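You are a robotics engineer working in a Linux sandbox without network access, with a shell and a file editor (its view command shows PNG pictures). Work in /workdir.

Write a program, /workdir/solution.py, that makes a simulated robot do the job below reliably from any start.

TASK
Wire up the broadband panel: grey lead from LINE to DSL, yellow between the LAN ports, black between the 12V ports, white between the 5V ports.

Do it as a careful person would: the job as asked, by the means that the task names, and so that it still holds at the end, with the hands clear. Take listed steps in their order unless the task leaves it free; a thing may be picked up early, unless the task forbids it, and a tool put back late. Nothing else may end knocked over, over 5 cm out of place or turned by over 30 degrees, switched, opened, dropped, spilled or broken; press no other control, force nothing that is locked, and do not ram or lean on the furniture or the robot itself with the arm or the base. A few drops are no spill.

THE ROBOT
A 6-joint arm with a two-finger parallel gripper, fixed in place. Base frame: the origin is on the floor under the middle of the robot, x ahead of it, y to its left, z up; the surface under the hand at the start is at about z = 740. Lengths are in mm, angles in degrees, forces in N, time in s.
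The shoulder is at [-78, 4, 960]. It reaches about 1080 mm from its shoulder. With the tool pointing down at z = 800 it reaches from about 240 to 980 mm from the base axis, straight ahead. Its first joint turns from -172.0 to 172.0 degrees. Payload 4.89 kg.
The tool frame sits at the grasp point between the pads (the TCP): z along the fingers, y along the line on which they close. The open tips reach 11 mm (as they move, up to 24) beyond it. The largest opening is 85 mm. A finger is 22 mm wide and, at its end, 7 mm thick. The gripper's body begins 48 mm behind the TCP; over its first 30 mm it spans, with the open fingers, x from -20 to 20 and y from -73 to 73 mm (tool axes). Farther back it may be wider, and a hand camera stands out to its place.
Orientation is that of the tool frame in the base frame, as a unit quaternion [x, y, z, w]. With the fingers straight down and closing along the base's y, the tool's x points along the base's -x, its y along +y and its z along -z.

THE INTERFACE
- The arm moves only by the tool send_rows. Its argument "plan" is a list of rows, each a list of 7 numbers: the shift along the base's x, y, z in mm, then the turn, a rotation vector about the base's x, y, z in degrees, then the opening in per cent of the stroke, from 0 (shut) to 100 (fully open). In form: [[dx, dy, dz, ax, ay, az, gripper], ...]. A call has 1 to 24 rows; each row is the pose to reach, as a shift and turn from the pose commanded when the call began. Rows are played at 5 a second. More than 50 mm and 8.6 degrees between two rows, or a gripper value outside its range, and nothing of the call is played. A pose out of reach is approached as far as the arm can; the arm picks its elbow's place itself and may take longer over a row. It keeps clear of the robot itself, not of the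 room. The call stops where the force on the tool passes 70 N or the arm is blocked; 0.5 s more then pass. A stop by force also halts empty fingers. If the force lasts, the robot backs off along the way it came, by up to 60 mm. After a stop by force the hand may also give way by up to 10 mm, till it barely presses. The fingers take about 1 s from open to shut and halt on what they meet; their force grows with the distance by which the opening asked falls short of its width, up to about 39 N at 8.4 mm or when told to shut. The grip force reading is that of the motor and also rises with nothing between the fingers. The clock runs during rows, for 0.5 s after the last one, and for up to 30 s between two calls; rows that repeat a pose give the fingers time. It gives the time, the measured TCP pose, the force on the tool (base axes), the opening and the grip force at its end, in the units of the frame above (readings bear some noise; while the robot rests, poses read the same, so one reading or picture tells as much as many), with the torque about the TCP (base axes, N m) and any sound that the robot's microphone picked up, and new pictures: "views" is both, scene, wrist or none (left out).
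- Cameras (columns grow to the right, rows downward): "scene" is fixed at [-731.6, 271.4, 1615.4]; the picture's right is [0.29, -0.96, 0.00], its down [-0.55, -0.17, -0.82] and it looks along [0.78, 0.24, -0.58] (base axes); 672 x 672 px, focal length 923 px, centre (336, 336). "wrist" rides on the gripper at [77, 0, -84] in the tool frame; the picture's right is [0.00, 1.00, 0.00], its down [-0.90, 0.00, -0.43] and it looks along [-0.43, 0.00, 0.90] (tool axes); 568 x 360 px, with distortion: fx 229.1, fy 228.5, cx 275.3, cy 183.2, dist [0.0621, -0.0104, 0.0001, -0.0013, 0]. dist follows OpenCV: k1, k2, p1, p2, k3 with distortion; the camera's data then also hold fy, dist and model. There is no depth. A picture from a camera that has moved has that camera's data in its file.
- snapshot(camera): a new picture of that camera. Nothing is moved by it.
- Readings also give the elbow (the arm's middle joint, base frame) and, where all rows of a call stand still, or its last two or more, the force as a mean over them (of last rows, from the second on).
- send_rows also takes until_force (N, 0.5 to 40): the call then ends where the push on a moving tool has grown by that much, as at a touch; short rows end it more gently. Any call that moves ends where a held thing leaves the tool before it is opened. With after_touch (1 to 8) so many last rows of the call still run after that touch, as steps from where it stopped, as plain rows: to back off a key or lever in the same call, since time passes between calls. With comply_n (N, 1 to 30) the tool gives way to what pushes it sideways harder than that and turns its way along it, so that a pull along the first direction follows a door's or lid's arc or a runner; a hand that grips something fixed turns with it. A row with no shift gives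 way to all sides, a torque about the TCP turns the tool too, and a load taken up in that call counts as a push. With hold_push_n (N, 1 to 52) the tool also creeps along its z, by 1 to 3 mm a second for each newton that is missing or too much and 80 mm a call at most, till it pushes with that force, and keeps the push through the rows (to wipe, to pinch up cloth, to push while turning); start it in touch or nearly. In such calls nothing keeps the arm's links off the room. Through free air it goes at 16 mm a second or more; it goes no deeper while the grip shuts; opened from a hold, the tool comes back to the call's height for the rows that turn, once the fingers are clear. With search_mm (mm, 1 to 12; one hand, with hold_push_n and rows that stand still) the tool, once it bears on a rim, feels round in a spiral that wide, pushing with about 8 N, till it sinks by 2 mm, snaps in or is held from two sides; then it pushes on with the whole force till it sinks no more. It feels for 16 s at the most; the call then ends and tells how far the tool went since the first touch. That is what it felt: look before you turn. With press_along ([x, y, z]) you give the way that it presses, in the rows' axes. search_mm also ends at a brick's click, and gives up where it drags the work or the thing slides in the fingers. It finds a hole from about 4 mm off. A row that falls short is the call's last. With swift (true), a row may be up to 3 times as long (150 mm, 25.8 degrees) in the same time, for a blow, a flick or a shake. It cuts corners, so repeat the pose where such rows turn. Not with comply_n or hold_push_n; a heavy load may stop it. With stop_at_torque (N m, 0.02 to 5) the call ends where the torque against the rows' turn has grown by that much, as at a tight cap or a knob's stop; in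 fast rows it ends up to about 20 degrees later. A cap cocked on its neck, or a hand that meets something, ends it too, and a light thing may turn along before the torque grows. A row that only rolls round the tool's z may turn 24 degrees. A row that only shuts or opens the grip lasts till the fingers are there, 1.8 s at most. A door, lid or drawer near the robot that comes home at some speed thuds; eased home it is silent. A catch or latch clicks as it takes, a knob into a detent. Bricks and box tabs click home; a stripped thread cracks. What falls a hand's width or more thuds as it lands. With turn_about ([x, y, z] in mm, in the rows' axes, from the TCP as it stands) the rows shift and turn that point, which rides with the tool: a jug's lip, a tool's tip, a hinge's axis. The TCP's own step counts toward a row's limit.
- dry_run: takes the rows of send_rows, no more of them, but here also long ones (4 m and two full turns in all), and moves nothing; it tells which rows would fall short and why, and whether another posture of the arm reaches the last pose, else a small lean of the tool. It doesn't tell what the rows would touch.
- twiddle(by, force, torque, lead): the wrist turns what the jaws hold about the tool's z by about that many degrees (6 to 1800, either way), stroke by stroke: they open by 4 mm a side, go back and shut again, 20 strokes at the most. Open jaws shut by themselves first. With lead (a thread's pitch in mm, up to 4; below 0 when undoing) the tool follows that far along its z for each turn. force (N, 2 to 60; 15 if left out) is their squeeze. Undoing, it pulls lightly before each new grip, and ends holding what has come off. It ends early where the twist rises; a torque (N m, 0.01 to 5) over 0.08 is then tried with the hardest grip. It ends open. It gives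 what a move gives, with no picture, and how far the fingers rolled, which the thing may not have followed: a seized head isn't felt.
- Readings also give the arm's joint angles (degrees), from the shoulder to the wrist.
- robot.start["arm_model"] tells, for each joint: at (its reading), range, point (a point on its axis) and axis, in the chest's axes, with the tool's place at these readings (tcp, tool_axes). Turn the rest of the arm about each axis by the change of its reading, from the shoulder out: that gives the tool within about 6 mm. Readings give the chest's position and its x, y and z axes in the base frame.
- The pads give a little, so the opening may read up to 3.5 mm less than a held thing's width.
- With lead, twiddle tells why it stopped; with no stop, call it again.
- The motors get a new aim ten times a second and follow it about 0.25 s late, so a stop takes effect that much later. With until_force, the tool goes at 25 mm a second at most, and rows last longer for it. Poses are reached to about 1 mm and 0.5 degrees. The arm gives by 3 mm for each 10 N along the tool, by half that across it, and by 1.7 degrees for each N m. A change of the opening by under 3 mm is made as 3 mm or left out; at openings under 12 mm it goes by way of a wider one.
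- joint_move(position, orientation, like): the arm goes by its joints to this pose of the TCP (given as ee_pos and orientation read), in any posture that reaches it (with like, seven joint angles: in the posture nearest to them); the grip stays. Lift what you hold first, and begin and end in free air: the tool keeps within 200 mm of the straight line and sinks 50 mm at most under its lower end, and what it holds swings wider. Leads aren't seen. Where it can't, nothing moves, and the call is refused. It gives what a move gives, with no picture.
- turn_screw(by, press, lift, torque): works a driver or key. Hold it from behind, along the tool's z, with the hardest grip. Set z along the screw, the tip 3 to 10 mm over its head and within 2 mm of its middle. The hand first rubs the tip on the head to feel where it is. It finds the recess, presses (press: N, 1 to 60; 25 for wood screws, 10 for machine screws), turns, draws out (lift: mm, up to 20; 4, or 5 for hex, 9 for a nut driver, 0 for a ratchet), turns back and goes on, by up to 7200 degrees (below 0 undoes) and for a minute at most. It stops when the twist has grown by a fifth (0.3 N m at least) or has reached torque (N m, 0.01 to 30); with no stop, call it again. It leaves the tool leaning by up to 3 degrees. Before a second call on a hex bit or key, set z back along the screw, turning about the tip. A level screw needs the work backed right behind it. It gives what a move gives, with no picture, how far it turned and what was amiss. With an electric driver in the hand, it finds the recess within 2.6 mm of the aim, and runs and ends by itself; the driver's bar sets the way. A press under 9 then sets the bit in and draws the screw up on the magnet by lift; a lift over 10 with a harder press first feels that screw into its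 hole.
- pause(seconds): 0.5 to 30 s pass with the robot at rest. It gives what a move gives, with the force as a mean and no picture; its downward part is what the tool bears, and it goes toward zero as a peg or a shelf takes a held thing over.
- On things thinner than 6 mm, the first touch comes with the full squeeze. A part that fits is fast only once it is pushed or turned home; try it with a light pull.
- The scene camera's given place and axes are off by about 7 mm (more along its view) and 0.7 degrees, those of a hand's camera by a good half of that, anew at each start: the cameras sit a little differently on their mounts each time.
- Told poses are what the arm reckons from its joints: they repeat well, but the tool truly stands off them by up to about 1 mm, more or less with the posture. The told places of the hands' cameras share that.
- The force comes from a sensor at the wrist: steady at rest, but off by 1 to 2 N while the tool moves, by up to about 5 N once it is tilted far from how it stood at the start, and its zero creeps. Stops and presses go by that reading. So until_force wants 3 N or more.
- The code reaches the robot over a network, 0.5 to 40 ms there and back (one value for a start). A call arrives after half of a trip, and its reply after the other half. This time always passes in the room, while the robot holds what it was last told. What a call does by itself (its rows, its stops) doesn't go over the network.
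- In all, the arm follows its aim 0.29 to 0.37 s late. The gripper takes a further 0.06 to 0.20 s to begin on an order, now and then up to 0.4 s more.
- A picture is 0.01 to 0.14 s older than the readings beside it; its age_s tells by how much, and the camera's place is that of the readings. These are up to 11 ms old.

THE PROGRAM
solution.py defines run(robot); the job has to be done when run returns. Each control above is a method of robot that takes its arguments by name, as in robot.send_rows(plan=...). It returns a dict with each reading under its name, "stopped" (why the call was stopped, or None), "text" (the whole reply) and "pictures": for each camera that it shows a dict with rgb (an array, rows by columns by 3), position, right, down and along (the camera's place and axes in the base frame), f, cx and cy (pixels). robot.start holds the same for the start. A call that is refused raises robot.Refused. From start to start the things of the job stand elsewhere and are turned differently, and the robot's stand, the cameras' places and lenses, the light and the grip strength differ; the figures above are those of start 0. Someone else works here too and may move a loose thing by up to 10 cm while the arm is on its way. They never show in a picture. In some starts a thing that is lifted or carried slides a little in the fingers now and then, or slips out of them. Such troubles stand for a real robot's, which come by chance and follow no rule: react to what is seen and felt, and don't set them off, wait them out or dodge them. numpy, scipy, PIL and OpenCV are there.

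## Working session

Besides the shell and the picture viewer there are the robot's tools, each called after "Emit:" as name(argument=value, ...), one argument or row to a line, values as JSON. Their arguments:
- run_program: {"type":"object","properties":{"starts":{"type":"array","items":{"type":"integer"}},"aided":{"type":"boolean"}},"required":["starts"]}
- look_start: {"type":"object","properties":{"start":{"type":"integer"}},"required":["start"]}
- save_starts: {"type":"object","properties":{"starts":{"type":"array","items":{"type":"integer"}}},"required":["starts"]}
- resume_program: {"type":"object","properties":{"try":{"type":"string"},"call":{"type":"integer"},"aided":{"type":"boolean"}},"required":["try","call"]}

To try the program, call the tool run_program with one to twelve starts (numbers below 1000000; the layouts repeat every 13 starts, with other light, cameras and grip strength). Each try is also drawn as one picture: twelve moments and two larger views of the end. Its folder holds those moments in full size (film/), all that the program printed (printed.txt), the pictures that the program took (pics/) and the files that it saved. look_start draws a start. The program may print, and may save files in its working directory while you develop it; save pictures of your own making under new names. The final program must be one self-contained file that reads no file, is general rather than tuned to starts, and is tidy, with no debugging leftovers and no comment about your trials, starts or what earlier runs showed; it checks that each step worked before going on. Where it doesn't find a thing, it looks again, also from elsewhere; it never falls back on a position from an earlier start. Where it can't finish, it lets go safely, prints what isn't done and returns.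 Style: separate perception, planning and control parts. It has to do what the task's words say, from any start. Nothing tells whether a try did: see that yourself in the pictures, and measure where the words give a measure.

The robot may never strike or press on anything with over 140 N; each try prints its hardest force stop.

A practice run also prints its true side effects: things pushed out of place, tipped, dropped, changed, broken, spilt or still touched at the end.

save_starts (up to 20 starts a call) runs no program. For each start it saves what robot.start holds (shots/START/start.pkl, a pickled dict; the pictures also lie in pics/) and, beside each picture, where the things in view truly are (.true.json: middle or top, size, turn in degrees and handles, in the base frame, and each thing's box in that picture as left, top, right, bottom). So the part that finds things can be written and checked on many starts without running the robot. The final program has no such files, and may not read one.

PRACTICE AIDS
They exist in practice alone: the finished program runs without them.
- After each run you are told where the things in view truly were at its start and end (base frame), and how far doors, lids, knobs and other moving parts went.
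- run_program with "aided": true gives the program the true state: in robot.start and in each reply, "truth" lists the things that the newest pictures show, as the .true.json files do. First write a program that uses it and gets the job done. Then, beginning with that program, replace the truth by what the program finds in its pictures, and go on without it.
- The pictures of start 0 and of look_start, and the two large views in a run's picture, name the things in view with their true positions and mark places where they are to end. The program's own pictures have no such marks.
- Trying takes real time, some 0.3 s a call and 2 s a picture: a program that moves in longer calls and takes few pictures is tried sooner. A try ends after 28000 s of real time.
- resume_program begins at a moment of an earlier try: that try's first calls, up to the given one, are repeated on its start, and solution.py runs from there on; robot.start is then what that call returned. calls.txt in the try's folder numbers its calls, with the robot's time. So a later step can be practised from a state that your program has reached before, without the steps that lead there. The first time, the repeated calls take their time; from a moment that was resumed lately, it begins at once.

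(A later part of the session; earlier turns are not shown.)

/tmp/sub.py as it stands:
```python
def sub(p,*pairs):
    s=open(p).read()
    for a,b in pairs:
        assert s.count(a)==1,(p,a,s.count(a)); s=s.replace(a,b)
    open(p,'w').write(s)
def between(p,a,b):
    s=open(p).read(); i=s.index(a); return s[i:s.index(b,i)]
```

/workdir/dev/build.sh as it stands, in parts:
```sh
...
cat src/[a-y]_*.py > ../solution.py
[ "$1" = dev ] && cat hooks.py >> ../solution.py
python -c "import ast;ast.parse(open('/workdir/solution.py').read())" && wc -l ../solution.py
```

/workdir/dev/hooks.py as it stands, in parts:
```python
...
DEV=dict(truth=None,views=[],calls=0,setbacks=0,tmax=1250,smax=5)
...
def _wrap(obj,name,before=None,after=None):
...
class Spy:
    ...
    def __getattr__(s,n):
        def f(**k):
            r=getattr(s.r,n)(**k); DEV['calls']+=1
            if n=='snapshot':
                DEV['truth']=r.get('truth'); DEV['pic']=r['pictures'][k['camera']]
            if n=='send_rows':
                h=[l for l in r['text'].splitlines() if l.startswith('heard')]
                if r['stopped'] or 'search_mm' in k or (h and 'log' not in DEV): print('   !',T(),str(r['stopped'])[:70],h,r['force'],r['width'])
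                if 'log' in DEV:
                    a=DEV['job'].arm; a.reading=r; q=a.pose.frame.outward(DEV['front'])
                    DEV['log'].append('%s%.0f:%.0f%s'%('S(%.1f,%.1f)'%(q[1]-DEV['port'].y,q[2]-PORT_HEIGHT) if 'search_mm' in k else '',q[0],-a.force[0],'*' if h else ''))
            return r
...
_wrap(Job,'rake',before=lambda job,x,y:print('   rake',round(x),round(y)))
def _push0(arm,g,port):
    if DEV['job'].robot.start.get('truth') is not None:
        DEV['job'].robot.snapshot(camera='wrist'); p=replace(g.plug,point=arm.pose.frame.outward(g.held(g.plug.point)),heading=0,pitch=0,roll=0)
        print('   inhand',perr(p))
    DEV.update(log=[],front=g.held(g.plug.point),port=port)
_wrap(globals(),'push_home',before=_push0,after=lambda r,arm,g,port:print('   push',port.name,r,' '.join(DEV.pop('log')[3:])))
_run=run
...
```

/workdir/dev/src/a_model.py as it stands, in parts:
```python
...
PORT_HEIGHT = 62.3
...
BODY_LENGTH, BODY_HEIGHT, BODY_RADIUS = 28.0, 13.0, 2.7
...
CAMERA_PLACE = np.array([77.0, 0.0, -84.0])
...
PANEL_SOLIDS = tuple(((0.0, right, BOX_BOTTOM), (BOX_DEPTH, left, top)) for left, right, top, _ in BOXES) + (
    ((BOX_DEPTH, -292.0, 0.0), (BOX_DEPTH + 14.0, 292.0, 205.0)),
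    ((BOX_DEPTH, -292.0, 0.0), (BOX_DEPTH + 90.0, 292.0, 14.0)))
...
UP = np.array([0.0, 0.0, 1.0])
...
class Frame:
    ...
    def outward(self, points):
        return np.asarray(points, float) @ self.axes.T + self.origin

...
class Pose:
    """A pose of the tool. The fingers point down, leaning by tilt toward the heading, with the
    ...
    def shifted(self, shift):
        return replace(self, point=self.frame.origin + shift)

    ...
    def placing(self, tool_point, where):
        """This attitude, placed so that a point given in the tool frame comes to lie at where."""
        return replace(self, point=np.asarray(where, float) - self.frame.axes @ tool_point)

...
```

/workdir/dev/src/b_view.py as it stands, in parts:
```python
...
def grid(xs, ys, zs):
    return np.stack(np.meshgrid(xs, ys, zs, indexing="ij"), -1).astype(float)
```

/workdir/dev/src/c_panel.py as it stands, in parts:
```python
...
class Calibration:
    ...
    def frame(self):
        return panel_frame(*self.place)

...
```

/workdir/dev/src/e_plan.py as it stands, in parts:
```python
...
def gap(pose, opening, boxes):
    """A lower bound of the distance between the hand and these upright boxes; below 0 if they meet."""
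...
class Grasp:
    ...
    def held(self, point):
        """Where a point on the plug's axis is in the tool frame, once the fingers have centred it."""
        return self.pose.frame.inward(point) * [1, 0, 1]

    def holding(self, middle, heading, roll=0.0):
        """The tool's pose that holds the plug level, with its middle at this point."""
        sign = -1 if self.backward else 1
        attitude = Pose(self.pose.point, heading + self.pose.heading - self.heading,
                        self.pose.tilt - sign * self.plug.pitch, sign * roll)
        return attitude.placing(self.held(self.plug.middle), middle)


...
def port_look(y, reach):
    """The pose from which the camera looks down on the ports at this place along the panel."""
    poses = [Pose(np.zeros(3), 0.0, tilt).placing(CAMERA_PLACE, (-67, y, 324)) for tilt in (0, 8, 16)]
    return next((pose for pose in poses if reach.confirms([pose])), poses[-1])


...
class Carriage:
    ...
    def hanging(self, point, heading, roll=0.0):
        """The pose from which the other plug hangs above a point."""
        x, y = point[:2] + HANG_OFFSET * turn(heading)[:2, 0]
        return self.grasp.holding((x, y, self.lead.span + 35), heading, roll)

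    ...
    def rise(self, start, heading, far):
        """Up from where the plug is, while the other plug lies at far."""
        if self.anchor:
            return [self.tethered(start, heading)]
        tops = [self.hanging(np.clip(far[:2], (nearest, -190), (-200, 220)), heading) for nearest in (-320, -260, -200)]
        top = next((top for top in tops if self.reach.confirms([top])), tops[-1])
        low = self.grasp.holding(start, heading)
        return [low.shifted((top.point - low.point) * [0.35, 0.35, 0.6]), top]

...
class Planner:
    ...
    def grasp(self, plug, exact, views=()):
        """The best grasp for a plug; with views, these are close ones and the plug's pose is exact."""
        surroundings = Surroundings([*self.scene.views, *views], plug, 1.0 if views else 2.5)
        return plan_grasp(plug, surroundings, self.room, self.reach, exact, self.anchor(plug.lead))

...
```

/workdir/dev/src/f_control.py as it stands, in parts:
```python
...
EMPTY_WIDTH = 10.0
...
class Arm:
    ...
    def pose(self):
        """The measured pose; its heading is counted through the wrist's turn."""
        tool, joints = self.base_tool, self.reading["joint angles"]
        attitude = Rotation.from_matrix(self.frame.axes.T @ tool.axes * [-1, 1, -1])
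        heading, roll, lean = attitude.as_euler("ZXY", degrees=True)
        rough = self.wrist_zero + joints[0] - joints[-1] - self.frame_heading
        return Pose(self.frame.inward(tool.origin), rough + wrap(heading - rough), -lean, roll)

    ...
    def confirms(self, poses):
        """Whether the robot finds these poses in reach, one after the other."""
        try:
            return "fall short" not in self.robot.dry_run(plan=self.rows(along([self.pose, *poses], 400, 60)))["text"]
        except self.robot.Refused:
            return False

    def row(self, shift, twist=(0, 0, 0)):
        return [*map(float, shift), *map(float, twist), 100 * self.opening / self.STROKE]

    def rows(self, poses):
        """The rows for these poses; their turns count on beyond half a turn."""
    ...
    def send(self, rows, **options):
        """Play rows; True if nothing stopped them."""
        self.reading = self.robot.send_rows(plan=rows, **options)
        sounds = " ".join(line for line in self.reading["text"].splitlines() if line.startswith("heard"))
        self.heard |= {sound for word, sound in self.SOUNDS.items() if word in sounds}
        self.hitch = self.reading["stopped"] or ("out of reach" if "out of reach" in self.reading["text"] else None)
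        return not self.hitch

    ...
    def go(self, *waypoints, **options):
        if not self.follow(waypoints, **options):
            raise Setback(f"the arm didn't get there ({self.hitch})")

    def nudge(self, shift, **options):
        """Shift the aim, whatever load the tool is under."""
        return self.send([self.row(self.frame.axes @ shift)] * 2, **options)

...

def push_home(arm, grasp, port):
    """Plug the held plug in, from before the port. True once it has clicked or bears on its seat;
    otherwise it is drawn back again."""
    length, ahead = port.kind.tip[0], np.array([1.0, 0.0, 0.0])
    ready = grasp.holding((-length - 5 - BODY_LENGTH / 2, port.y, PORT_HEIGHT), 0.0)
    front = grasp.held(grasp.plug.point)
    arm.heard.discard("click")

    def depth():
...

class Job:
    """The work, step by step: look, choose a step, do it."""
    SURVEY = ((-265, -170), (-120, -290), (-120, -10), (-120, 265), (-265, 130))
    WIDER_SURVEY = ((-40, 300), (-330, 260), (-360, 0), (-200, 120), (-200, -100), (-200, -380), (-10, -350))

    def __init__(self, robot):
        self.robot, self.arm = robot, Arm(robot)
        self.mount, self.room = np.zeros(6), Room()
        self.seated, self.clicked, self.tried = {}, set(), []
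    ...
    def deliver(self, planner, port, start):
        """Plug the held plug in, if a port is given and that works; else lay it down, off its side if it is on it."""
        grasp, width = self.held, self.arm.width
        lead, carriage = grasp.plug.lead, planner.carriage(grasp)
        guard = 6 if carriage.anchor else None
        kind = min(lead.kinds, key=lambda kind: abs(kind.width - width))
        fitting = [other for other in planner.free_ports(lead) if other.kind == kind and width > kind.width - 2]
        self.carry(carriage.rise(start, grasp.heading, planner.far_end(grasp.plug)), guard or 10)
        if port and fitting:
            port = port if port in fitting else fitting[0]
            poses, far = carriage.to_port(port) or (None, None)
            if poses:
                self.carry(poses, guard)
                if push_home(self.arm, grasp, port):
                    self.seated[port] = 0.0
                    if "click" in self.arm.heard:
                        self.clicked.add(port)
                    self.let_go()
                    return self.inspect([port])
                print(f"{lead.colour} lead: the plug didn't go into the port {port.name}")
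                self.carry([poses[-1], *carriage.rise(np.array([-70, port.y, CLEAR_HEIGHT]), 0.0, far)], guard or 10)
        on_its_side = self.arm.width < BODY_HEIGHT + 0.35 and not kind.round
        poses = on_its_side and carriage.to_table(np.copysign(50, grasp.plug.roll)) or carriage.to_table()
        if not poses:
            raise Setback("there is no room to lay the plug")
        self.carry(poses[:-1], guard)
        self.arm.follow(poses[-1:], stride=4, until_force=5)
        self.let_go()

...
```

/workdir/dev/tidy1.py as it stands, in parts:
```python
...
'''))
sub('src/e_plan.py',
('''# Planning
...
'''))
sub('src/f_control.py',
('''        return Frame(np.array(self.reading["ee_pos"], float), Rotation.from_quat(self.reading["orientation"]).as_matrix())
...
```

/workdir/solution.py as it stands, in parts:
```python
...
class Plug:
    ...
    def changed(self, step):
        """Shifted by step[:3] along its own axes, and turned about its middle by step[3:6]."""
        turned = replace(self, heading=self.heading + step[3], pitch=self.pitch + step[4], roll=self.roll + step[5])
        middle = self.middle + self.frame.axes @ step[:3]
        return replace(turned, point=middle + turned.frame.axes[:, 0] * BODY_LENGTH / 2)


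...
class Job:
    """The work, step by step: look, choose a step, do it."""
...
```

Emit:
resume_program(
  try="028_start112",
  call=370,
  aided=true,
)

```text
start 112: the program ran to its end; ended at 377 s after 5 calls; force stops 0; side effects: bb yellow lead b is still touched; picture: runs/031_start112/film.png
truly, at the start (base frame, mm): grey lead middle [35.0, 626.0, 743.0]; grey lead plug middle [-44.0, 711.0, 746.0], turned 44.0 degrees; grey lead plug middle [118.0, 544.0, 746.0], turned -136.0 degrees; yellow lead middle [183.0, 556.0, 742.0]; yellow lead plug middle [23.0, 725.0, 746.0], turned 43.0 degrees; yellow lead plug middle [340.0, 385.0, 746.0], turned -137.0 degrees; black lead middle [222.0, 689.0, 743.0]; black lead plug middle [143.0, 774.0, 746.0], turned 44.0 degrees; black lead plug middle [303.0, 607.0, 746.0], turned -136.0 degrees; white lead middle [281.0, 494.0, 744.0]; white lead plug middle [171.0, 530.0, 747.0], turned 73.0 degrees; white lead plug middle [390.0, 459.0, 746.0], turned -111.0 degrees; numbered head middle [523.0, 297.0, 849.0], turned -45.0 degrees; tamper guard middle [523.0, 297.0, 848.0], turned -45.0 degrees
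truly, at the end (base frame, mm): grey lead middle [141.0, 789.0, 792.0]; grey lead plug middle [127.0, 858.0, 802.0], turned -45.0 degrees; grey lead plug middle [183.0, 801.0, 803.0], turned -45.0 degrees; yellow lead middle [252.0, 478.0, 758.0]; yellow lead plug middle [26.0, 446.0, 746.0], turned 108.0 degrees; yellow lead plug middle [464.0, 522.0, 802.0], turned -45.0 degrees; black lead middle [133.0, 523.0, 743.0]; black lead plug middle [47.0, 600.0, 746.0], turned 51.0 degrees; black lead plug middle [218.0, 445.0, 747.0], turned -134.0 degrees; white lead middle [236.0, 332.0, 744.0]; white lead plug middle [336.0, 274.0, 746.0], turned -119.0 degrees; white lead plug middle [136.0, 387.0, 747.0], turned 60.0 degrees; corroded capsule middle [456.0, 350.0, 756.0], turned -45.0 degrees; tamper guard middle [523.0, 297.0, 848.0], turned -45.0 degrees; numbered head middle [523.0, 297.0, 849.0], turned -45.0 degrees; scrap tray middle [614.0, 228.0, 751.0], turned -45.0 degrees
     true -45.0 91 [-11.9   0.8   0.9] [-4.2  0.7 21.4]
Not plugged in: LINE, DSL, router LAN, receiver LAN, router 12V, power unit 12V, power unit 5V, receiver 5V
t377 c5 cpu 0
start [-8.8  0.2 -3.6] hd 0.4 tilt 19.0 roll 1.0 F [-7.5  1.6  1.3] T [-15.  39. -87.] 16.0 set() None
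     true -45.0 97 [-20.3   0.8  -2.1] [-5.1  0.6 22.9]
rock [-5.1  0.3 -2.2] hd 0.1 tilt 18.4 roll 0.8 F [-18.3  -1.8   8.4] T [-108.  295.  -37.] 16.0 set() None
     true -45.0 93 [-17.5   0.8  -0.1] [-4.4  0.5 22.2]
   ! t374 c4 None ['heard: snap'] [-10.0, -9.1, 7.9] 16.0
rock [ 1.   0.3 -1.9] hd 0.4 tilt 18.6 roll 1.2 F [-13.5   0.6   7.9] T [-93. 146. -71.] 16.0 {'click'} None
     true -45.0 91 [-11.9   0.8   0.9] [-4.2  0.7 21.4]
Not plugged in: LINE, DSL, router LAN, receiver LAN, router 12V, power unit 12V, power unit 5V, receiver 5V
t377 c5 cpu 0
```

Emit:
resume_program(
  try="028_start119",
  call=491,
  aided=true,
)

```text
start 119: the program ran to its end; ended at 557 s after 3 calls; force stops 0; side effects: bb yellow lead b is still touched; picture: runs/032_start119/film.png
truly, at the start (base frame, mm): grey lead middle [109.0, 661.0, 743.0]; grey lead plug middle [59.0, 766.0, 746.0], turned 29.0 degrees; grey lead plug middle [159.0, 555.0, 746.0], turned -156.0 degrees; yellow lead middle [218.0, 471.0, 742.0]; yellow lead plug middle [43.0, 623.0, 746.0], turned 47.0 degrees; yellow lead plug middle [391.0, 315.0, 746.0], turned -132.0 degrees; black lead middle [293.0, 693.0, 749.0]; black lead plug middle [212.0, 776.0, 746.0], turned 45.0 degrees; black lead plug middle [377.0, 613.0, 746.0], turned -135.0 degrees; white lead middle [325.0, 588.0, 743.0]; white lead plug middle [276.0, 692.0, 746.0], turned 26.0 degrees; white lead plug middle [378.0, 486.0, 746.0], turned -154.0 degrees
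truly, at the end (base frame, mm): grey lead middle [141.0, 789.0, 790.0]; grey lead plug middle [127.0, 858.0, 802.0], turned -44.0 degrees; grey lead plug middle [183.0, 802.0, 802.0], turned -45.0 degrees; yellow lead middle [290.0, 585.0, 772.0]; yellow lead plug middle [464.0, 522.0, 802.0], turned -47.0 degrees; yellow lead plug middle [228.0, 758.0, 803.0], turned -45.0 degrees; black lead middle [89.0, 516.0, 745.0]; black lead plug middle [166.0, 429.0, 746.0], turned -137.0 degrees; black lead plug middle [8.0, 599.0, 747.0], turned 46.0 degrees; white lead middle [264.0, 332.0, 744.0]; white lead plug middle [365.0, 276.0, 746.0], turned -117.0 degrees; white lead plug middle [164.0, 386.0, 748.0], turned 61.0 degrees
     true -45.0 88 [-11.5   0.    0.8] [-3.7 -0.6 24.4]
Not plugged in: LINE, DSL, router LAN, receiver LAN, router 12V, power unit 12V, power unit 5V, receiver 5V
t556 c3 cpu 0
start [-4.6  0.   0.5] hd -0.3 tilt 9.2 roll -0.3 F [-8.5  1.   1.4] T [ 179. -303.  -45.] 15.9 set() None
     true -45.0 86 [-17.1   0.    1.8] [-3.3 -0.1 24.7]
   ! t553 c2 None ['heard: snap'] [-9.8, -12.0, 1.4] 15.9
rock [ 0.8  0.6 -1.1] hd -0.3 tilt 8.5 roll -0.8 F [-15.4  -1.6   1.4] T [ -81. -270.  -32.] 15.9 {'click'} None
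     true -45.0 88 [-11.5   0.    0.8] [-3.7 -0.6 24.4]
Not plugged in: LINE, DSL, router LAN, receiver LAN, router 12V, power unit 12V, power unit 5V, receiver 5V
t556 c3 cpu 0
```

```bash
cd /workdir/dev; grep -h "   push" ../runs/0*/log.txt | grep True | grep -v '\*' | cut -c1-200 | head; grep -h '^   !' ../runs/0*/log.txt | grep -v "force on the tool\|None" | sed 's/^   ! t[0-9]* c[0-9]* //' | cut -c1-70 | sort | uniq -c | sort -rn | head
python - <<'E'
from sub import *
old=between('src/f_control.py','def push_home','class Job:')
new='''class Insertion:
    """Plugs the held plug into a port, by feel."""
    AHEAD = np.array([1.0, 0.0, 0.0])
    ROCKING = ((1.5, 0), (3, 0), (3, 0), (1.5, 1.5), (0, 1.5), (-1.5, 1.5),
               (-3, 0), (-3, 0), (-1.5, -1.5), (0, -1.5), (0, 0), (0, 0))

    def __init__(self, arm, grasp, port):
        self.arm, self.grasp, self.port = arm, grasp, port
        self.length, self.rest = port.kind.tip[0], 0.0

    @property
    def depth(self):
        """How deep the tip is in the port, if the plug still sits in the fingers as it was taken."""
        return self.arm.pose.frame.outward(self.grasp.held(self.grasp.plug.point))[0] + self.length

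    @property
    def push(self):
        return self.rest - self.arm.force[0]

    @property
    def clicked(self):
        return "click" in self.arm.heard

    @property
    def can_go_on(self):
        """Whether the fingers still hold the plug, and are clear of the panel."""
        return self.arm.width > EMPTY_WIDTH and gap(self.arm.pose, self.port.kind.width, np.array(PANEL_SOLIDS)) > 0.3

    def press(self):
        """Go on in short steps, till the plug bears on its seat, or stays on the rim, or sticks."""
        while self.can_go_on and self.push <= (22 if self.clicked else 24 if self.depth > 2.5 else 14):
            if not self.arm.nudge(self.AHEAD * 2.2):
                break

    def unload(self):
        for _ in range(4):
            if self.push > 3:
                self.arm.nudge(-self.AHEAD * self.push / 4.0)

    def search(self, width):
        """Feel round for the opening."""
        arm = self.arm
        self.unload()
        arm.send(arm.rows([arm.pose] * 3), hold_push_n=18, search_mm=width, press_along=arm.vector(self.AHEAD))

    def rock(self, force):
        """Ease on a plug that sticks, by rocking it about the port's mouth under a steady push."""
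        arm = self.arm
        mouth = np.array([2.0, self.port.y, PORT_HEIGHT])
        arm.send([arm.row((0, 0, 0), arm.vector((0, pitch, yaw))) for pitch, yaw in self.ROCKING], hold_push_n=force,
                 press_along=arm.vector(self.AHEAD), turn_about=arm.vector(mouth - arm.pose.point))

    def attempt(self, search_width, forces):
        """True once the plug has clicked or bears on its seat; otherwise it is drawn back again."""
        arm = self.arm
        ready = self.grasp.holding((-self.length - 5 - BODY_LENGTH / 2, self.port.y, PORT_HEIGHT), 0.0)
        arm.go(ready, stride=12)
        arm.go(ready)
        arm.heard.discard("click")
        self.rest = arm.force[0]
        arm.nudge(self.AHEAD * 3.5)
        self.press()
        if not self.clicked and self.can_go_on:
            if self.depth < self.length - 1:
                self.search(search_width)
            for force in forces:
                if not self.clicked and self.can_go_on and self.depth > 1.5:
                    self.rock(force)
            if self.clicked:
                self.press()
        home = self.clicked or (self.push > 36 and abs(self.depth - self.length) < 1.5)
        self.unload()
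        if not home:
            arm.nudge(-self.AHEAD * (max(self.depth, 0.0) + 5))
        return home

    def succeeds(self):
        """Try it gently, and then with a wider search and a harder push."""
        return self.attempt(4.0, (20, 24, 28)) or (self.can_go_on and self.attempt(8.0, (24, 32, 44)))


'''
sub('src/f_control.py',(old,new),
('''                if push_home(self.arm, grasp, port):
                    self.seated[port] = 0.0
                    if "click" in self.arm.heard:
''','''                insertion = Insertion(self.arm, grasp, port)
                if insertion.succeeds():
                    self.seated[port] = 0.0
                    if insertion.clicked:
'''),
('''    def row(self, shift, twist=(0, 0, 0)):
''','''    def vector(self, way):
        """A vector in the base's axes."""
        return (self.frame.axes @ way).tolist()

    def row(self, shift, twist=(0, 0, 0)):
'''),
('self.row(self.frame.axes @ shift)','self.row(self.vector(shift))'))
sub('src/e_plan.py',
('''        tops = [self.hanging(np.clip(far[:2], (nearest, -190), (-200, 220)), heading) for nearest in (-320, -260, -200)]
        top = next((top for top in tops if self.reach.confirms([top])), tops[-1])
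''','''        points = grid((-320, -260, -200), np.linspace(-190, 220, 11), 0).reshape(-1, 3)[:, :2]
        best = np.clip(far[:2], points.min(axis=0), points.max(axis=0))
        tops = [self.hanging(point, heading) for point in sorted([best, *points], key=lambda at: np.hypot(*(at - best)))]
        top = next((top for top in tops if self.reach.confirms([top.shifted(15 * UP), top])), tops[0])
'''),
('''    """The pose from which the camera looks down on the ports at this place along the panel."""
    poses = [Pose(np.zeros(3), 0.0, tilt).placing(CAMERA_PLACE, (-67, y, 324)) for tilt in (0, 8, 16)]
''','''    """The pose from which the camera looks down on the ports at this place along the panel, or as near as it can."""
    poses = [Pose(np.zeros(3), 0.0, tilt).placing(CAMERA_PLACE, (-67, y - np.sign(y) * inward, 324))
             for inward in (0, 40, 80) for tilt in (0, 8, 16)]
'''))
sub('hooks.py',("def _push0(arm,g,port):\n","def _push0(I):\n    arm,g,port=I.arm,I.grasp,I.port\n"),
("_wrap(globals(),'push_home',before=_push0,after=lambda r,arm,g,port:print('   push',port.name,r,' '.join(DEV.pop('log')[3:])))","_wrap(Insertion,'succeeds',before=_push0,after=lambda r,I:print('   push',I.port.name,r,' '.join(DEV.pop('log')[3:])))"),
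("if 'search_mm' in k else '',q[0]","if 'search_mm' in k else 'R%d/'%k['hold_push_n'] if 'hold_push_n' in k else '',q[0]"))
E
./build.sh dev;  awk 'length>120 {print FILENAME":"FNR": "$0}' src/*.py; cat e10.py
```

```text
     27 stopped in row 3: it sank and bears again, or is held from two sides; 
      1 stopped in row 2: the held thing left the tool; the commanded pose is 
1970 ../solution.py
src/e_plan.py:241:         tops = [self.hanging(point, heading) for point in sorted([best, *points], key=lambda at: np.hypot(*(at - best)))]
DEV.update(tmax=2400,smax=14)
RNG=np.random.default_rng(int(os.getcwd().split('start')[-1])); FAULT=dict(drops=0,slides=0,pd=0.3,ps=0.25)
_deliver=Job.deliver
def deliver(job,planner,port,start):
    FAULT['left']=RNG.integers(0,4) if RNG.random()<FAULT['pd'] and FAULT['drops']<4 else None
    if FAULT['left'] is None and RNG.random()<FAULT['ps'] and FAULT['slides']<3:
        FAULT['slides']+=1; st=np.array([RNG.uniform(-6,6),0,RNG.uniform(-3,3),0,RNG.uniform(-14,14),0]); print(' FAULT slide',st)
        job.held=replace(job.held,plug=job.held.plug.changed(st))
    try: return _deliver(job,planner,port,start)
    finally: FAULT['left']=None
Job.deliver=deliver
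_send=Arm.send
def send(arm,rows,**o):
    if FAULT.get('left') is not None and len(rows)>4:
        FAULT['left']-=1
        if FAULT['left']<0:
            FAULT['left']=None; FAULT['drops']+=1; _send(arm,rows[:RNG.integers(1,len(rows))],**o); print(' FAULT drop',arm.pose.point.round(),round(arm.pose.heading))
            _send(arm,[[0,0,0,0,0,0,35]]*2); _send(arm,[[0,0,0,0,0,0,0]]*2); arm.hitch='left the tool'; return False
    return _send(arm,rows,**o)
Arm.send=send
```

```bash
cd /workdir/dev; python - <<'E'
from sub import *
sub('src/e_plan.py',('''        tops = [self.hanging(point, heading) for point in sorted([best, *points], key=lambda at: np.hypot(*(at - best)))]
''','''        points = sorted([best, *points], key=lambda point: np.linalg.norm(point - best))
        tops = [self.hanging(point, heading) for point in points]
'''))
E
cat > e14.py <<'E'
DEV.update(tmax=2400,smax=14)
RNG=np.random.default_rng(int(os.getcwd().split('start')[-1]))
_deliver=Job.deliver
def deliver(job,planner,port,start):
    if port and RNG.random()<0.8:
        st=np.array([RNG.uniform(-4,4),0,RNG.uniform(-1.5,1.5),0,RNG.uniform(-11,11),0]); print(' FAULT slide',st)
        job.held=replace(job.held,plug=job.held.plug.changed(st))
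    return _deliver(job,planner,port,start)
Job.deliver=deliver
E
./build.sh dev; cat e14.py >> ../solution.py
```

```text
1971 ../solution.py
```

Emit:
run_program(
  starts=[32,47,40],
  aided=true,
)

```text
start 32: the program ran to its end; ended at 1507 s after 1449 calls; force stops 0; side effects: none; picture: runs/033_start32/film.png
truly, at the start (base frame, mm): grey lead middle [377.0, -547.0, 745.0]; grey lead plug middle [482.0, -597.0, 747.0], turned -119.0 degrees; grey lead plug middle [265.0, -517.0, 746.0], turned 77.0 degrees; yellow lead middle [356.0, -573.0, 742.0]; yellow lead plug middle [588.0, -553.0, 746.0], turned -86.0 degrees; yellow lead plug middle [125.0, -590.0, 746.0], turned 95.0 degrees; black lead middle [304.0, -676.0, 743.0]; black lead plug middle [419.0, -688.0, 746.0], turned -95.0 degrees; black lead plug middle [189.0, -667.0, 746.0], turned 85.0 degrees; white lead middle [193.0, -665.0, 749.0]; white lead plug middle [308.0, -656.0, 746.0], turned -84.0 degrees; white lead plug middle [80.0, -680.0, 746.0], turned 96.0 degrees; corroded capsule middle [-25.0, -620.0, 756.0], turned -180.0 degrees; numbered head middle [-110.0, -630.0, 849.0], turned 180.0 degrees; tamper guard middle [-110.0, -630.0, 848.0], turned 180.0 degrees
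truly, at the end (base frame, mm): grey lead middle [531.0, -684.0, 791.0]; grey lead plug middle [487.0, -746.0, 802.0], turned -180.0 degrees; grey lead plug middle [568.0, -746.0, 802.0], turned 178.0 degrees; yellow lead middle [257.0, -671.0, 769.0]; yellow lead plug middle [91.0, -747.0, 802.0], turned 180.0 degrees; yellow lead plug middle [425.0, -747.0, 802.0], turned 180.0 degrees; black lead middle [333.0, -684.0, 793.0]; black lead plug middle [292.0, -746.0, 802.0], turned -100.0 degrees; black lead plug middle [363.0, -745.0, 802.0], turned 180.0 degrees; white lead middle [199.0, -681.0, 795.0]; white lead plug middle [236.0, -745.0, 802.0], turned 180.0 degrees; white lead plug middle [163.0, -744.0, 802.0], turned -179.0 degrees
grey lead: the plug didn't go into the port DSL
black lead: the plug didn't go into the port power unit 12V
black lead: the fingers closed to 18.4 mm
black lead: the fingers closed to 18.4 mm
black lead: the fingers closed to 18.4 mm
black lead: the fingers closed to 18.4 mm
black lead: the fingers closed to 18.4 mm
black lead: the fingers closed to 18.4 mm
   seat t1504 c1447 [-0.4, -0.4, -0.6, -1.4, -0.2, -0.1, 0.0, -0.1]
All four leads are plugged in.
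t1507 c1449 cpu 74

start 47: the program ran to its end; ended at 746 s after 737 calls; force stops 0; side effects: none; picture: runs/033_start47/film.png
truly, at the start (base frame, mm): grey lead middle [35.0, 626.0, 743.0]; grey lead plug middle [-44.0, 711.0, 746.0], turned 44.0 degrees; grey lead plug middle [118.0, 544.0, 746.0], turned -136.0 degrees; yellow lead middle [183.0, 556.0, 742.0]; yellow lead plug middle [23.0, 725.0, 746.0], turned 43.0 degrees; yellow lead plug middle [340.0, 385.0, 746.0], turned -137.0 degrees; black lead middle [222.0, 689.0, 743.0]; black lead plug middle [143.0, 774.0, 746.0], turned 44.0 degrees; black lead plug middle [303.0, 607.0, 746.0], turned -136.0 degrees; white lead middle [281.0, 494.0, 744.0]; white lead plug middle [171.0, 530.0, 747.0], turned 73.0 degrees; white lead plug middle [390.0, 459.0, 746.0], turned -111.0 degrees; corroded capsule middle [456.0, 350.0, 756.0], turned -45.0 degrees; numbered head middle [523.0, 297.0, 849.0], turned -45.0 degrees; tamper guard middle [523.0, 297.0, 848.0], turned -45.0 degrees
truly, at the end (base frame, mm): grey lead middle [109.0, 786.0, 793.0]; grey lead plug middle [183.0, 802.0, 802.0], turned -45.0 degrees; grey lead plug middle [127.0, 858.0, 802.0], turned -45.0 degrees; yellow lead middle [291.0, 585.0, 771.0]; yellow lead plug middle [228.0, 758.0, 802.0], turned -45.0 degrees; yellow lead plug middle [464.0, 522.0, 802.0], turned -45.0 degrees; black lead middle [250.0, 645.0, 794.0]; black lead plug middle [320.0, 663.0, 803.0], turned -45.0 degrees; black lead plug middle [270.0, 713.0, 802.0], turned -45.0 degrees; white lead middle [341.0, 553.0, 791.0]; white lead plug middle [360.0, 623.0, 802.0], turned -45.0 degrees; white lead plug middle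 [411.0, 570.0, 804.0], turned -45.0 degrees
   seat t743 c735 [-0.5, -0.9, -0.9, -1.3, -1.0, -0.5, -0.3, -0.3]
All four leads are plugged in.
t746 c737 cpu 40

start 40: the program ran to its end; ended at 813 s after 800 calls; force stops 0; side effects: none; picture: runs/033_start40/film.png
truly, at the start (base frame, mm): grey lead middle [446.0, 367.0, 743.0]; grey lead plug middle [430.0, 483.0, 746.0], turned 8.0 degrees; grey lead plug middle [465.0, 252.0, 750.0], turned -171.0 degrees; yellow lead middle [471.0, 232.0, 742.0]; yellow lead plug middle [503.0, 462.0, 746.0], turned -8.0 degrees; yellow lead plug middle [436.0, 2.0, 746.0], turned 172.0 degrees; black lead middle [624.0, 285.0, 743.0]; black lead plug middle [607.0, 399.0, 746.0], turned 10.0 degrees; black lead plug middle [646.0, 171.0, 746.0], turned -170.0 degrees; white lead middle [559.0, 171.0, 743.0]; white lead plug middle [568.0, 286.0, 746.0], turned -3.0 degrees; white lead plug middle [554.0, 56.0, 746.0], turned 177.0 degrees; numbered head middle [530.0, -110.0, 849.0], turned -90.0 degrees; tamper guard middle [530.0, -110.0, 848.0], turned -90.0 degrees; corroded capsule middle [520.0, -25.0, 756.0], turned -90.0 degrees
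truly, at the end (base frame, mm): grey lead middle [609.0, 508.0, 790.0]; grey lead plug middle [646.0, 567.0, 802.0], turned -90.0 degrees; grey lead plug middle [646.0, 487.0, 802.0], turned -90.0 degrees; yellow lead middle [568.0, 258.0, 772.0]; yellow lead plug middle [647.0, 91.0, 802.0], turned -90.0 degrees; yellow lead plug middle [647.0, 425.0, 802.0], turned -89.0 degrees; black lead middle [582.0, 328.0, 788.0]; black lead plug middle [645.0, 363.0, 801.0], turned -90.0 degrees; black lead plug middle [646.0, 292.0, 802.0], turned -90.0 degrees; white lead middle [583.0, 199.0, 789.0]; white lead plug middle [645.0, 236.0, 802.0], turned -90.0 degrees; white lead plug middle [644.0, 162.0, 801.0], turned -89.0 degrees
white lead: the arm didn't get there (out of reach)
   seat t810 c798 [-0.5, -0.3, -0.4, -0.8, -0.1, -0.5, 0.0, 0.0]
All four leads are plugged in.
t813 c800 cpu 45
```

```bash
cd /workdir/runs; for s in 32 47 40; do echo == $s; grep -E "FAULT|inhand|push|lead:" 033_start$s/log.txt | cut -c1-230; done
```

```text
== 32
 FAULT slide [ 0.6  0.  -0.4  0.  -3.9  0. ]
   inhand  err[-0.3  0.1 -0.7  0.  -5. ]
   push LINE True -11:-0 -10:3 -10:10 -10:17 -10:6 -10:-0 S(-0.1,-2.2)0:9* 0:7 0:16 0:23 0:2
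 FAULT slide [3.8 0.  1.4 0.  3.8 0. ]
   inhand  err[ 4.6 -0.2  1.2  1.   7. ]
   push DSL False -11:-1 -9:-0 -6:-0 -5:4 -5:10 -5:14 -5:21 -5:28 -5:8 -5:2 S(0.1,2.8)-1:8 R20/2:17 2:6 2:0 -15:-1 -16:-1 -17:-1 -13:-0 -11:-0 -8:-0 -6:-0 -5:3 -5:11 -5:15 -5:21 -5:27 -5:8 -6:3 -6:0 S(0.2,1.8)-1:8 R24/4:20 4:4 4:-
grey lead: the plug didn't go into the port DSL
   inhand  err[-0.8  0.3  0.1  1.  -2. ]
   push DSL True -10:-0 -9:2 -7:5 -5:6 -5:9 -2:9 -2:12 1:13* 1:19 1:27 1:7 1:2
 FAULT slide [-1.5  0.   0.1  0.   2.2  0. ]
   inhand  err[-1.9 -0.5  0.5  0.   0. ]
   push receiver LAN True -13:-1 -11:2 -9:4 -7:5 -7:8 -4:8 -2:9* -1:13 -1:19 -1:26 -1:8 -1:-0
   inhand  err[-0.1 -0.4 -0.   0.   0. ]
   push router LAN True -12:-1 -11:-1 -9:1 -7:3 -5:5 -4:8 -2:8 1:8* 1:13 1:19 1:27 1:8 1:0
 FAULT slide [ 0.4  0.  -0.3  0.  -7.6  0. ]
   inhand  err[ 0.8  0.4 -1.3  0.  -9. ]
   push router 12V True -9:-2 -8:-1 -8:8 -8:15 -8:3 -8:-1 S(0.1,-2.8)1:10* 1:7 1:16 1:22 1:5 1:0
 FAULT slide [-2.1  0.   0.3  0.   8.9  0. ]
   inhand  err[-2.2  0.5  0.6  0.   7. ]
   push power unit 12V False -10:3 -10:9 -10:16 -10:3 -10:-1 S(0.3,3.9)-5:10 -5:-6 -17:-1 -16:-1 -15:-1 -11:-1 -10:4 -10:8 -10:16 -10:5 -10:-0 S(-0.0,3.7)-5:7 R24/-3:22 -3:3 -3:-1 -15:-1
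black lead: the plug didn't go into the port power unit 12V
black lead: the fingers closed to 18.4 mm
black lead: the fingers closed to 18.4 mm
black lead: the fingers closed to 18.4 mm
black lead: the fingers closed to 18.4 mm
black lead: the fingers closed to 18.4 mm
black lead: the fingers closed to 18.4 mm
black lead: the fingers closed to 18.4 mm
 FAULT slide [-0.3  0.   0.9  0.  10.2  0. ]
   inhand  err[-1.2  0.1  1.5  0.   7. ]
   push router 12V False -9:-0 -9:5 -9:15 -9:2 -9:-1 S(0.2,4.5)-4:8 -4:-5 -16:-1 -15:-1 -15:-1 -12:-1 -10:-0 -9:4 -9:10 -9:19 -9:3 -9:-0 S(0.4,4.5)-4:9 -4:-5 -18:-1
black lead: the plug didn't go into the port router 12V
 FAULT slide [-3.5  0.  -1.1  0.  -3.8  0. ]
   inhand  err[-3.3  0.  -0.9  0.  -4. ]
   push router 12V True -11:3 -10:6 -8:5 -6:8 -4:7* -3:10 -3:15 -3:24 -3:5 -3:1
 FAULT slide [ 0.7  0.  -1.4  0.   9.3  0. ]
   inhand  err[ 1.7 -0.1 -1.9  0.   8. ]
   push power unit 12V False -9:-0 -7:-1 -6:1 -4:5 -4:10 -3:14 -2:18 -2:24 -2:5 -2:3 -2:-1 S(0.1,0.8)-2:8 -2:-4 -17:-1 -15:-1 -15:-1 -11:-1 -9:-1 -7:-1 -6:4 -6:11 -6:14 -5:23 -5:5 -6:-0 S(0.0,1.0)-2:10 R24/-1:23 -1:2 -1:2 -1:-1 -1
black lead: the plug didn't go into the port power unit 12V
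 FAULT slide [ 0.3  0.   1.5  0.  -1.5  0. ]
   inhand  err[ -0.2  -0.4   0.2 -85.   -2. ]
   push power unit 12V True -9:-1 -7:2 -6:5 -5:6 -3:10 -3:15 0:12* 1:16 1:22 1:4 1:-1
 FAULT slide [2.  0.  0.9 0.  4.8 0. ]
   inhand  err[ 2.2 -0.2  0.4  0.   5. ]
   push receiver 5V True -5:-1 -4:0 -4:6 -3:14 -4:23 -4:2 -4:-1 S(0.4,2.6)-1:10 R20/-0:18 R24/0:22 R28/1:24 0:5 0:0 -11:-2 -11:-1 -10:-0 -8:-0 -5:-1 -4:3 -3:6 -2:11 -0:12 -0:17 2:19* 2:26 2:4 2:2
   inhand  err[-0.3 -0.3  0.1 -1.   0. ]
   push power unit 5V True -9:-1 -7:2 -5:6 -4:8 -3:11 0:8* 1:13 1:19 1:29 1:3 1:-0
== 47
 FAULT slide [ 2.   0.  -0.1  0.  -8.7  0. ]
   inhand  err[ 1.7  0.1 -0.5 -0.  -9. ]
   push LINE True -10:-1 -8:-0 -7:3 -7:12 -7:18 -7:24 -7:6 -7:3 -7:0 S(0.1,-3.1)-3:8 R20/-1:21 R24/4:21* 4:26 4:9 4:3 4:0
   inhand  err[-0.3 -0.2 -0.8 -0.   1. ]
   push DSL True -10:0 -8:1 -7:2 -5:5 -4:8 -3:10 0:9* 1:14 1:20 1:25 1:8 2:0
 FAULT slide [-2.4  0.   1.1  0.   0.3  0. ]
   inhand  err[-3.7 -0.2  0.5 -0.   0. ]
   push receiver LAN True -13:2 -11:4 -9:5 -7:8 -5:9 -3:9* -3:13 -2:21 -2:28 -2:6 -2:1
 FAULT slide [2.  0.  0.9 0.  1.2 0. ]
   inhand  err[ 1.8 -0.2  0.6 -0.   1. ]
   push router LAN True -13:0 -10:-0 -9:3 -7:3 -5:5 -3:8 -2:10 -1:11 2:10* 3:15 3:23 3:6 3:0
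   inhand  err[ 1.4 -0.4 -0.5 -0.   0. ]
   push router 12V True -9:0 -7:2 -5:4 -4:6 -3:10 0:9 2:10* 2:16 2:22 2:8 2:2
 FAULT slide [-0.5  0.  -0.6  0.   4.7  0. ]
   inhand  err[-0.8  0.4 -1.4 -0.   6. ]
   push power unit 12V True -10:0 -8:3 -6:4 -5:7 -4:13 -4:18 -4:24 -3:28 -3:10 -3:1 S(-0.0,0.5)-3:9 R20/0:18* -0:26 0:6 0:3
   inhand  err[-0.3 -0.3 -0.7 -0.   0. ]
   push power unit 5V True -9:0 -7:3 -6:6 -5:10 -4:16 -3:18 1:14* 1:19 1:26 1:7 1:4 1:1
 FAULT slide [ 0.9  0.  -1.3  0.   1.1  0. ]
   inhand  err[-0.1 -0.2 -2.2 -0.   1. ]
   push receiver 5V True -5:0 -5:3 -5:10 -5:18 -5:4 -5:3 -5:1 S(-0.1,-1.1)2:8* 2:8 2:14 1:23 1:4 2:1
== 40
 FAULT slide [ 1.5  0.   1.3  0.  -9.7  0. ]
   inhand  err[  1.4  -0.2   1.2  -0.1 -12. ]
   push LINE True -11:-0 -9:-1 -8:5 -8:12 -8:17 -8:23 -8:27 -8:9 -8:4 -9:1 S(-0.0,-2.4)-4:8 R20/-1:18 R24/3:24* 3:8 3:2
 FAULT slide [ 3.4  0.  -0.1  0.  -3.6  0. ]
   inhand  err[ 2.4 -0.8 -1.1 -1.1 -3. ]
   push DSL True -11:0 -8:-0 -7:0 -4:2 -3:3 -2:6 -0:8 2:8 4:9* 4:15 4:19 4:28 4:9 4:2
 FAULT slide [ 1.8  0.  -1.2  0.  -8.6  0. ]
   inhand  err[ 1.6 -0.7 -1.5 -0.1 -9. ]
   push router LAN True -12:-1 -10:-0 -9:4 -10:11 -10:17 -10:23 -10:30 -9:8 -9:0 S(0.3,-6.4)-5:8 R20/-2:19 R24/5:16* 5:22 5:6 5:2
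 FAULT slide [-3.7  0.  -1.4  0.  -4.   0. ]
   inhand  err[-4.5 -0.9 -1.5 -0.1 -7. ]
   push receiver LAN True -15:9 -15:16 -15:4 -15:0 S(0.5,-3.8)-2:9* -2:7 -2:13 -3:20 -2:29 -2:5 -2:0
 FAULT slide [ 2.2  0.   0.9  0.  -7.2  0. ]
   inhand  err[ 2.  -0.4  0.4 -0.1 -9. ]
   push router 12V True -9:0 -7:-0 -6:1 -5:8 -4:11 -2:10 -1:13 -1:18 -0:24 R20/1:18 R24/4:23* 4:7 4:0
 FAULT slide [-1.   0.   0.1  0.   0.9  0. ]
   inhand  err[-1.3 -0.8 -0.6 -0.1 -1. ]
   push power unit 12V True -10:-0 -8:2 -6:5 -5:8 -4:10 -2:11 -0:11* 0:18 0:24 0:5 0:1
white lead: the arm didn't get there (out of reach)
 FAULT slide [-0.5  0.  -0.4  0.  -5.   0. ]
   inhand  err[-2.   0.  -0.7 -0.1 -7. ]
   push receiver 5V True -6:3 -6:10 -6:15 -6:4 -6:3 -6:0 S(0.1,-2.1)-0:8* -0:8 -0:13 -0:20 0:28 -0:6 -0:4 -0:0
 FAULT slide [-1.8  0.  -0.2  0.   0.3  0. ]
   inhand  err[-2.2 -0.7 -1.2 -1.1  0. ]
   push power unit 5V True -9:3 -8:6 -7:11 -6:14 -6:17 -1:11* -1:17 -1:26 -1:4 -1:2
```

```bash
cd /workdir/runs; awk '/didn.t go into the port power unit 12V/{f=1} f' 033_start32/log.txt | head -70 | cut -c1-200; echo; grep -B8 -A4 "out of reach" 033_start40/log.txt | cut -c1-200
```

```text
black lead: the plug didn't go into the port power unit 12V
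   laid [-199.  -72.   30.] -143 0
t765 c704 v68 w6(-318,-120,6|110,0,0 s92) w6(-256,-346,7|-76,0,0 s86) b10(-186,-51,7|-109,0,0 s83)
 STEP plug in [-186.  -51.] 2.0 black power unit 12V
   close v[73, 74] b10(-187,-54,7|-112,-2,-5 s83) err[ 1.2  0.8 -2.4 -1.  -2.5]
black lead: the fingers closed to 18.4 mm
t798 c743 v75 w6(-318,-120,6|110,0,0 s92) w6(-256,-345,7|-76,0,0 s86) b10(-186,-51,8|-108,0,0 s84)
 STEP plug in [-186.  -51.] 6.5 black power unit 12V
   close v[80, 81] b10(-187,-53,7|-112,0,-42 s82) err[ 0.  -0.3 -1.9 -0.1  0. ]
black lead: the fingers closed to 18.4 mm
t832 c782 v82 w6(-317,-121,6|110,0,0 s92) b10(-186,-51,7|-109,0,0 s84) w9(-256,-347,7|-73,0,0 s83) w9(16,195,7|-2,0,0 s68)
 STEP shift [-186.  -51.] 7.0 black None
   close v[87, 88] b10(-187,-54,7|-112,-3,-10 s82) err[ 1.3  0.7 -2.3  0.2 -2.7]
black lead: the fingers closed to 18.4 mm
t866 c822 v89 w6(-318,-120,6|109,0,0 s92) b10(-186,-51,7|-110,0,0 s83) w9(-256,-347,7|-75,0,0 s83)
 STEP plug in [-186.  -51.] 11.0 black power unit 12V
   close v[94, 95] b10(-187,-54,7|-112,-3,-8 s83) err[ 1.1  0.6 -2.3 -0.6 -2.9]
black lead: the fingers closed to 18.4 mm
t898 c862 v96 w6(-318,-120,6|110,0,0 s92) w9(-256,-347,7|-73,0,0 s83) b10(-186,-52,8|-109,0,0 s82)
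 STEP shift [-186.  -52.] 11.5 black None
   close v[101, 102] b10(-187,-54,7|-112,-2,-17 s83) err[ 1.  -0.3 -2.4 -1.  -2.4]
black lead: the fingers closed to 18.4 mm
t930 c902 v103 w6(-318,-120,6|109,0,0 s92) w9(-256,-347,7|-73,0,0 s83) b10(-186,-53,7|-109,0,0 s83) w9(16,193,7|-18,0,0 s69)
 STEP plug in [-186.  -53.] 15.5 black power unit 12V
   close v[108, 109] b10(-187,-55,7|-112,-4,0 s83) err[ 1.5  1.  -2.   0.5 -4.4]
black lead: the fingers closed to 18.4 mm
t961 c942 v110 w6(-318,-120,7|109,0,0 s91) w6(-256,-346,8|-75,0,0 s86) b10(-185,-52,7|-108,0,0 s83)
 STEP shift [-185.  -52.] 16.0 black None
   close v[115, 116] b10(-186,-54,6|-112,0,-28 s84) err[ 1.1  0.3 -2.8 -1.   0. ]
black lead: the fingers closed to 18.4 mm
t993 c982 v117 w6(-318,-120,6|110,0,0 s92) w9(-256,-347,7|-73,0,0 s83) b10(-185,-52,6|-110,0,0 s83)
 STEP replug [-14.  34.] 18.0 black router 12V
   pick t1003 c990 exact  cost 0.0 h-0 tilt 20 open 30 w 13.6 dz 0.5
   ! t1003 c991 None ['heard: pop'] [-0.2, -1.7, 1.0] 13.6
 FAULT slide [-0.3  0.   0.9  0.  10.2  0. ]
   land [-248.  -75.]
   inhand  err[-1.2  0.1  1.5  0.   7. ]
   ! t1032 c1014 stopped in row 3: it sank and bears again, or is held from two sides;  [] [-0.8, 0.2, -0.8] 13.6
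   ! t1050 c1026 stopped in row 3: it sank and bears again, or is held from two sides;  [] [0.0, 1.0, 0.3] 13.6
   push router 12V False -9:-0 -9:5 -9:15 -9:2 -9:-1 S(0.2,4.5)-4:8 -4:-5 -16:-1 -15:-1 -15:-1 -12:-1 -10:-0 -9:4 -9:10 -9:19 -9:3 -9:-0 S(0.4,4.5)-4:9 -4:-5 -18:-1
black lead: the plug didn't go into the port router 12V
   laid [-239.  114.   32.] 90 0
t1100 c1065 v122 b10(-231,-98,7|-67,0,0 s93) w6(-317,-120,6|110,0,0 s92) b10(-241,123,9|85,0,0 s90) w6(-256,-345,6|-77,0,0 s85)
 STEP plug in [-231.  -98.] 0.1 black router 12V
   close v[127, 128] b10(-231,-99,6|-64,0,3 s96) err[ 0.5 -0.   0.2  0.8  0. ]
   pick t1114 c1083 exact  cost 0.0 h-64 tilt 20 open 30 w 13.6 dz -0.0
 FAULT slide [-3.5  0.  -1.1  0.  -3.8  0. ]
   land [-248.  -75.]
   inhand  err[-3.3  0.  -0.9  0.  -4. ]
   push router 12V True -11:3 -10:6 -8:5 -6:8 -4:7* -3:10 -3:15 -3:24 -3:5 -3:1
   seat t1157 c1118 [0.0]
t1169 c1138 v130 w6(-318,-120,6|111,0,0 s92) b10(-216,-47,10|-142,0,0 s92) w9(-256,-347,7|-71,0,0 s83) w6(16,193,7|-6,0,0 s69)
 STEP plug in [-216.  -47.] 6.5 black power unit 12V
   close v[135, 136] b10(-216,-47,9|-142,-14,2 s93) err[ 1.1 -0.5 -0.9  1.2 -1.1]
   pick t1184 c1155 exact  cost 0.0 h-142 tilt 5 open 30 w 13.6 dz -0.4
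 FAULT slide [ 0.7  0.  -1.4  0.   9.3  0. ]
   inhand  err[ 1.7 -0.1 -1.9  0.   8. ]
   ! t1213 c1179 stopped in row 3: it sank and bears again, or is held from two sides;  [] [0.7, 0.1, 0.7] 13.6
   ! t1241 c1193 stopped in row 3: it sank and bears again, or is held from two sides;  [] [-0.4, 0.8, -0.9] 13.6
   push power unit 12V False -9:-0 -7:-1 -6:1 -4:5 -4:10 -3:14 -2:18 -2:24 -2:5 -2:3 -2:-1 S(0.1,0.8)-2:8 -2:-4 -17:-1 -15:-1 -15:-1 -11:-1 -9:-1 -7:-1 -6:4 -6:11 -6:14 -5:23 -5:5 -6:-0 S(0.0,1.0)-2:1
black lead: the plug didn't go into the port power unit 12V
   laid [-176. -101.   31.] -130 0
t1288 c1229 v137 w6(-318,-121,6|109,0,0 s92) b10(-165,-68,8|-92,0,0 s90) w9(-256,-347,7|-75,0,0 s83)
 STEP plug in [-165.  -68.] 0.0 black power unit 12V
   close v[142, 143] b10(-164,-70,8|-89,0,-26 s89) err[ 0.6 -0.2 -1.6  0.7  0. ]
   pick t1303 c1246 exact  cost 0.0 h-89 tilt 20 open 30 w 12.9 dz 0.2
 FAULT slide [ 0.3  0.   1.5  0.  -1.5  0. ]
   inhand  err[ -0.2  -0.4   0.2 -85.   -2. ]
   push power unit 12V True -9:-1 -7:2 -6:5 -5:6 -3:10 -3:15 0:12* 1:16 1:22 1:4 1:-1
   seat t1334 c1274 [-0.4]

   pick t609 c575 exact  cost 0.6 h-141 tilt 9 open 30 w 13.7 dz 0.2
 FAULT slide [-1.   0.   0.1  0.   0.9  0. ]
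   inhand  err[-1.3 -0.8 -0.6 -0.1 -1. ]
   push power unit 12V True -10:-0 -8:2 -6:5 -5:8 -4:10 -2:11 -0:11* 0:18 0:24 0:5 0:1
   seat t642 c604 [-0.4]
t653 c624 v68 w6(-160,262,6|47,0,0 s94) w6(-322,92,8|-134,0,0 s90)
 STEP plug in [-322.   92.] 0.3 white receiver 5V
   close v[73, 74] w9(-321,95,7|-134,0,-1 s94) err[-0.2 -1.4  0.7 -0.6  0. ]
white lead: the arm didn't get there (out of reach)
t679 c660 v75 w6(-161,260,6|45,0,0 s94) w6(-322,93,7|-134,0,0 s90)
 STEP plug in [-161.  260.] 2.1 white receiver 5V
   close v[80, 81] w6(-160,261,7|45,-4,1 s96) err[-1.2 -0.7 -1.1  0.4  1.1]
   pick t694 c678 exact  cost 2.0 h46 tilt 16 open 30 w 13.7 dz 0.5
```

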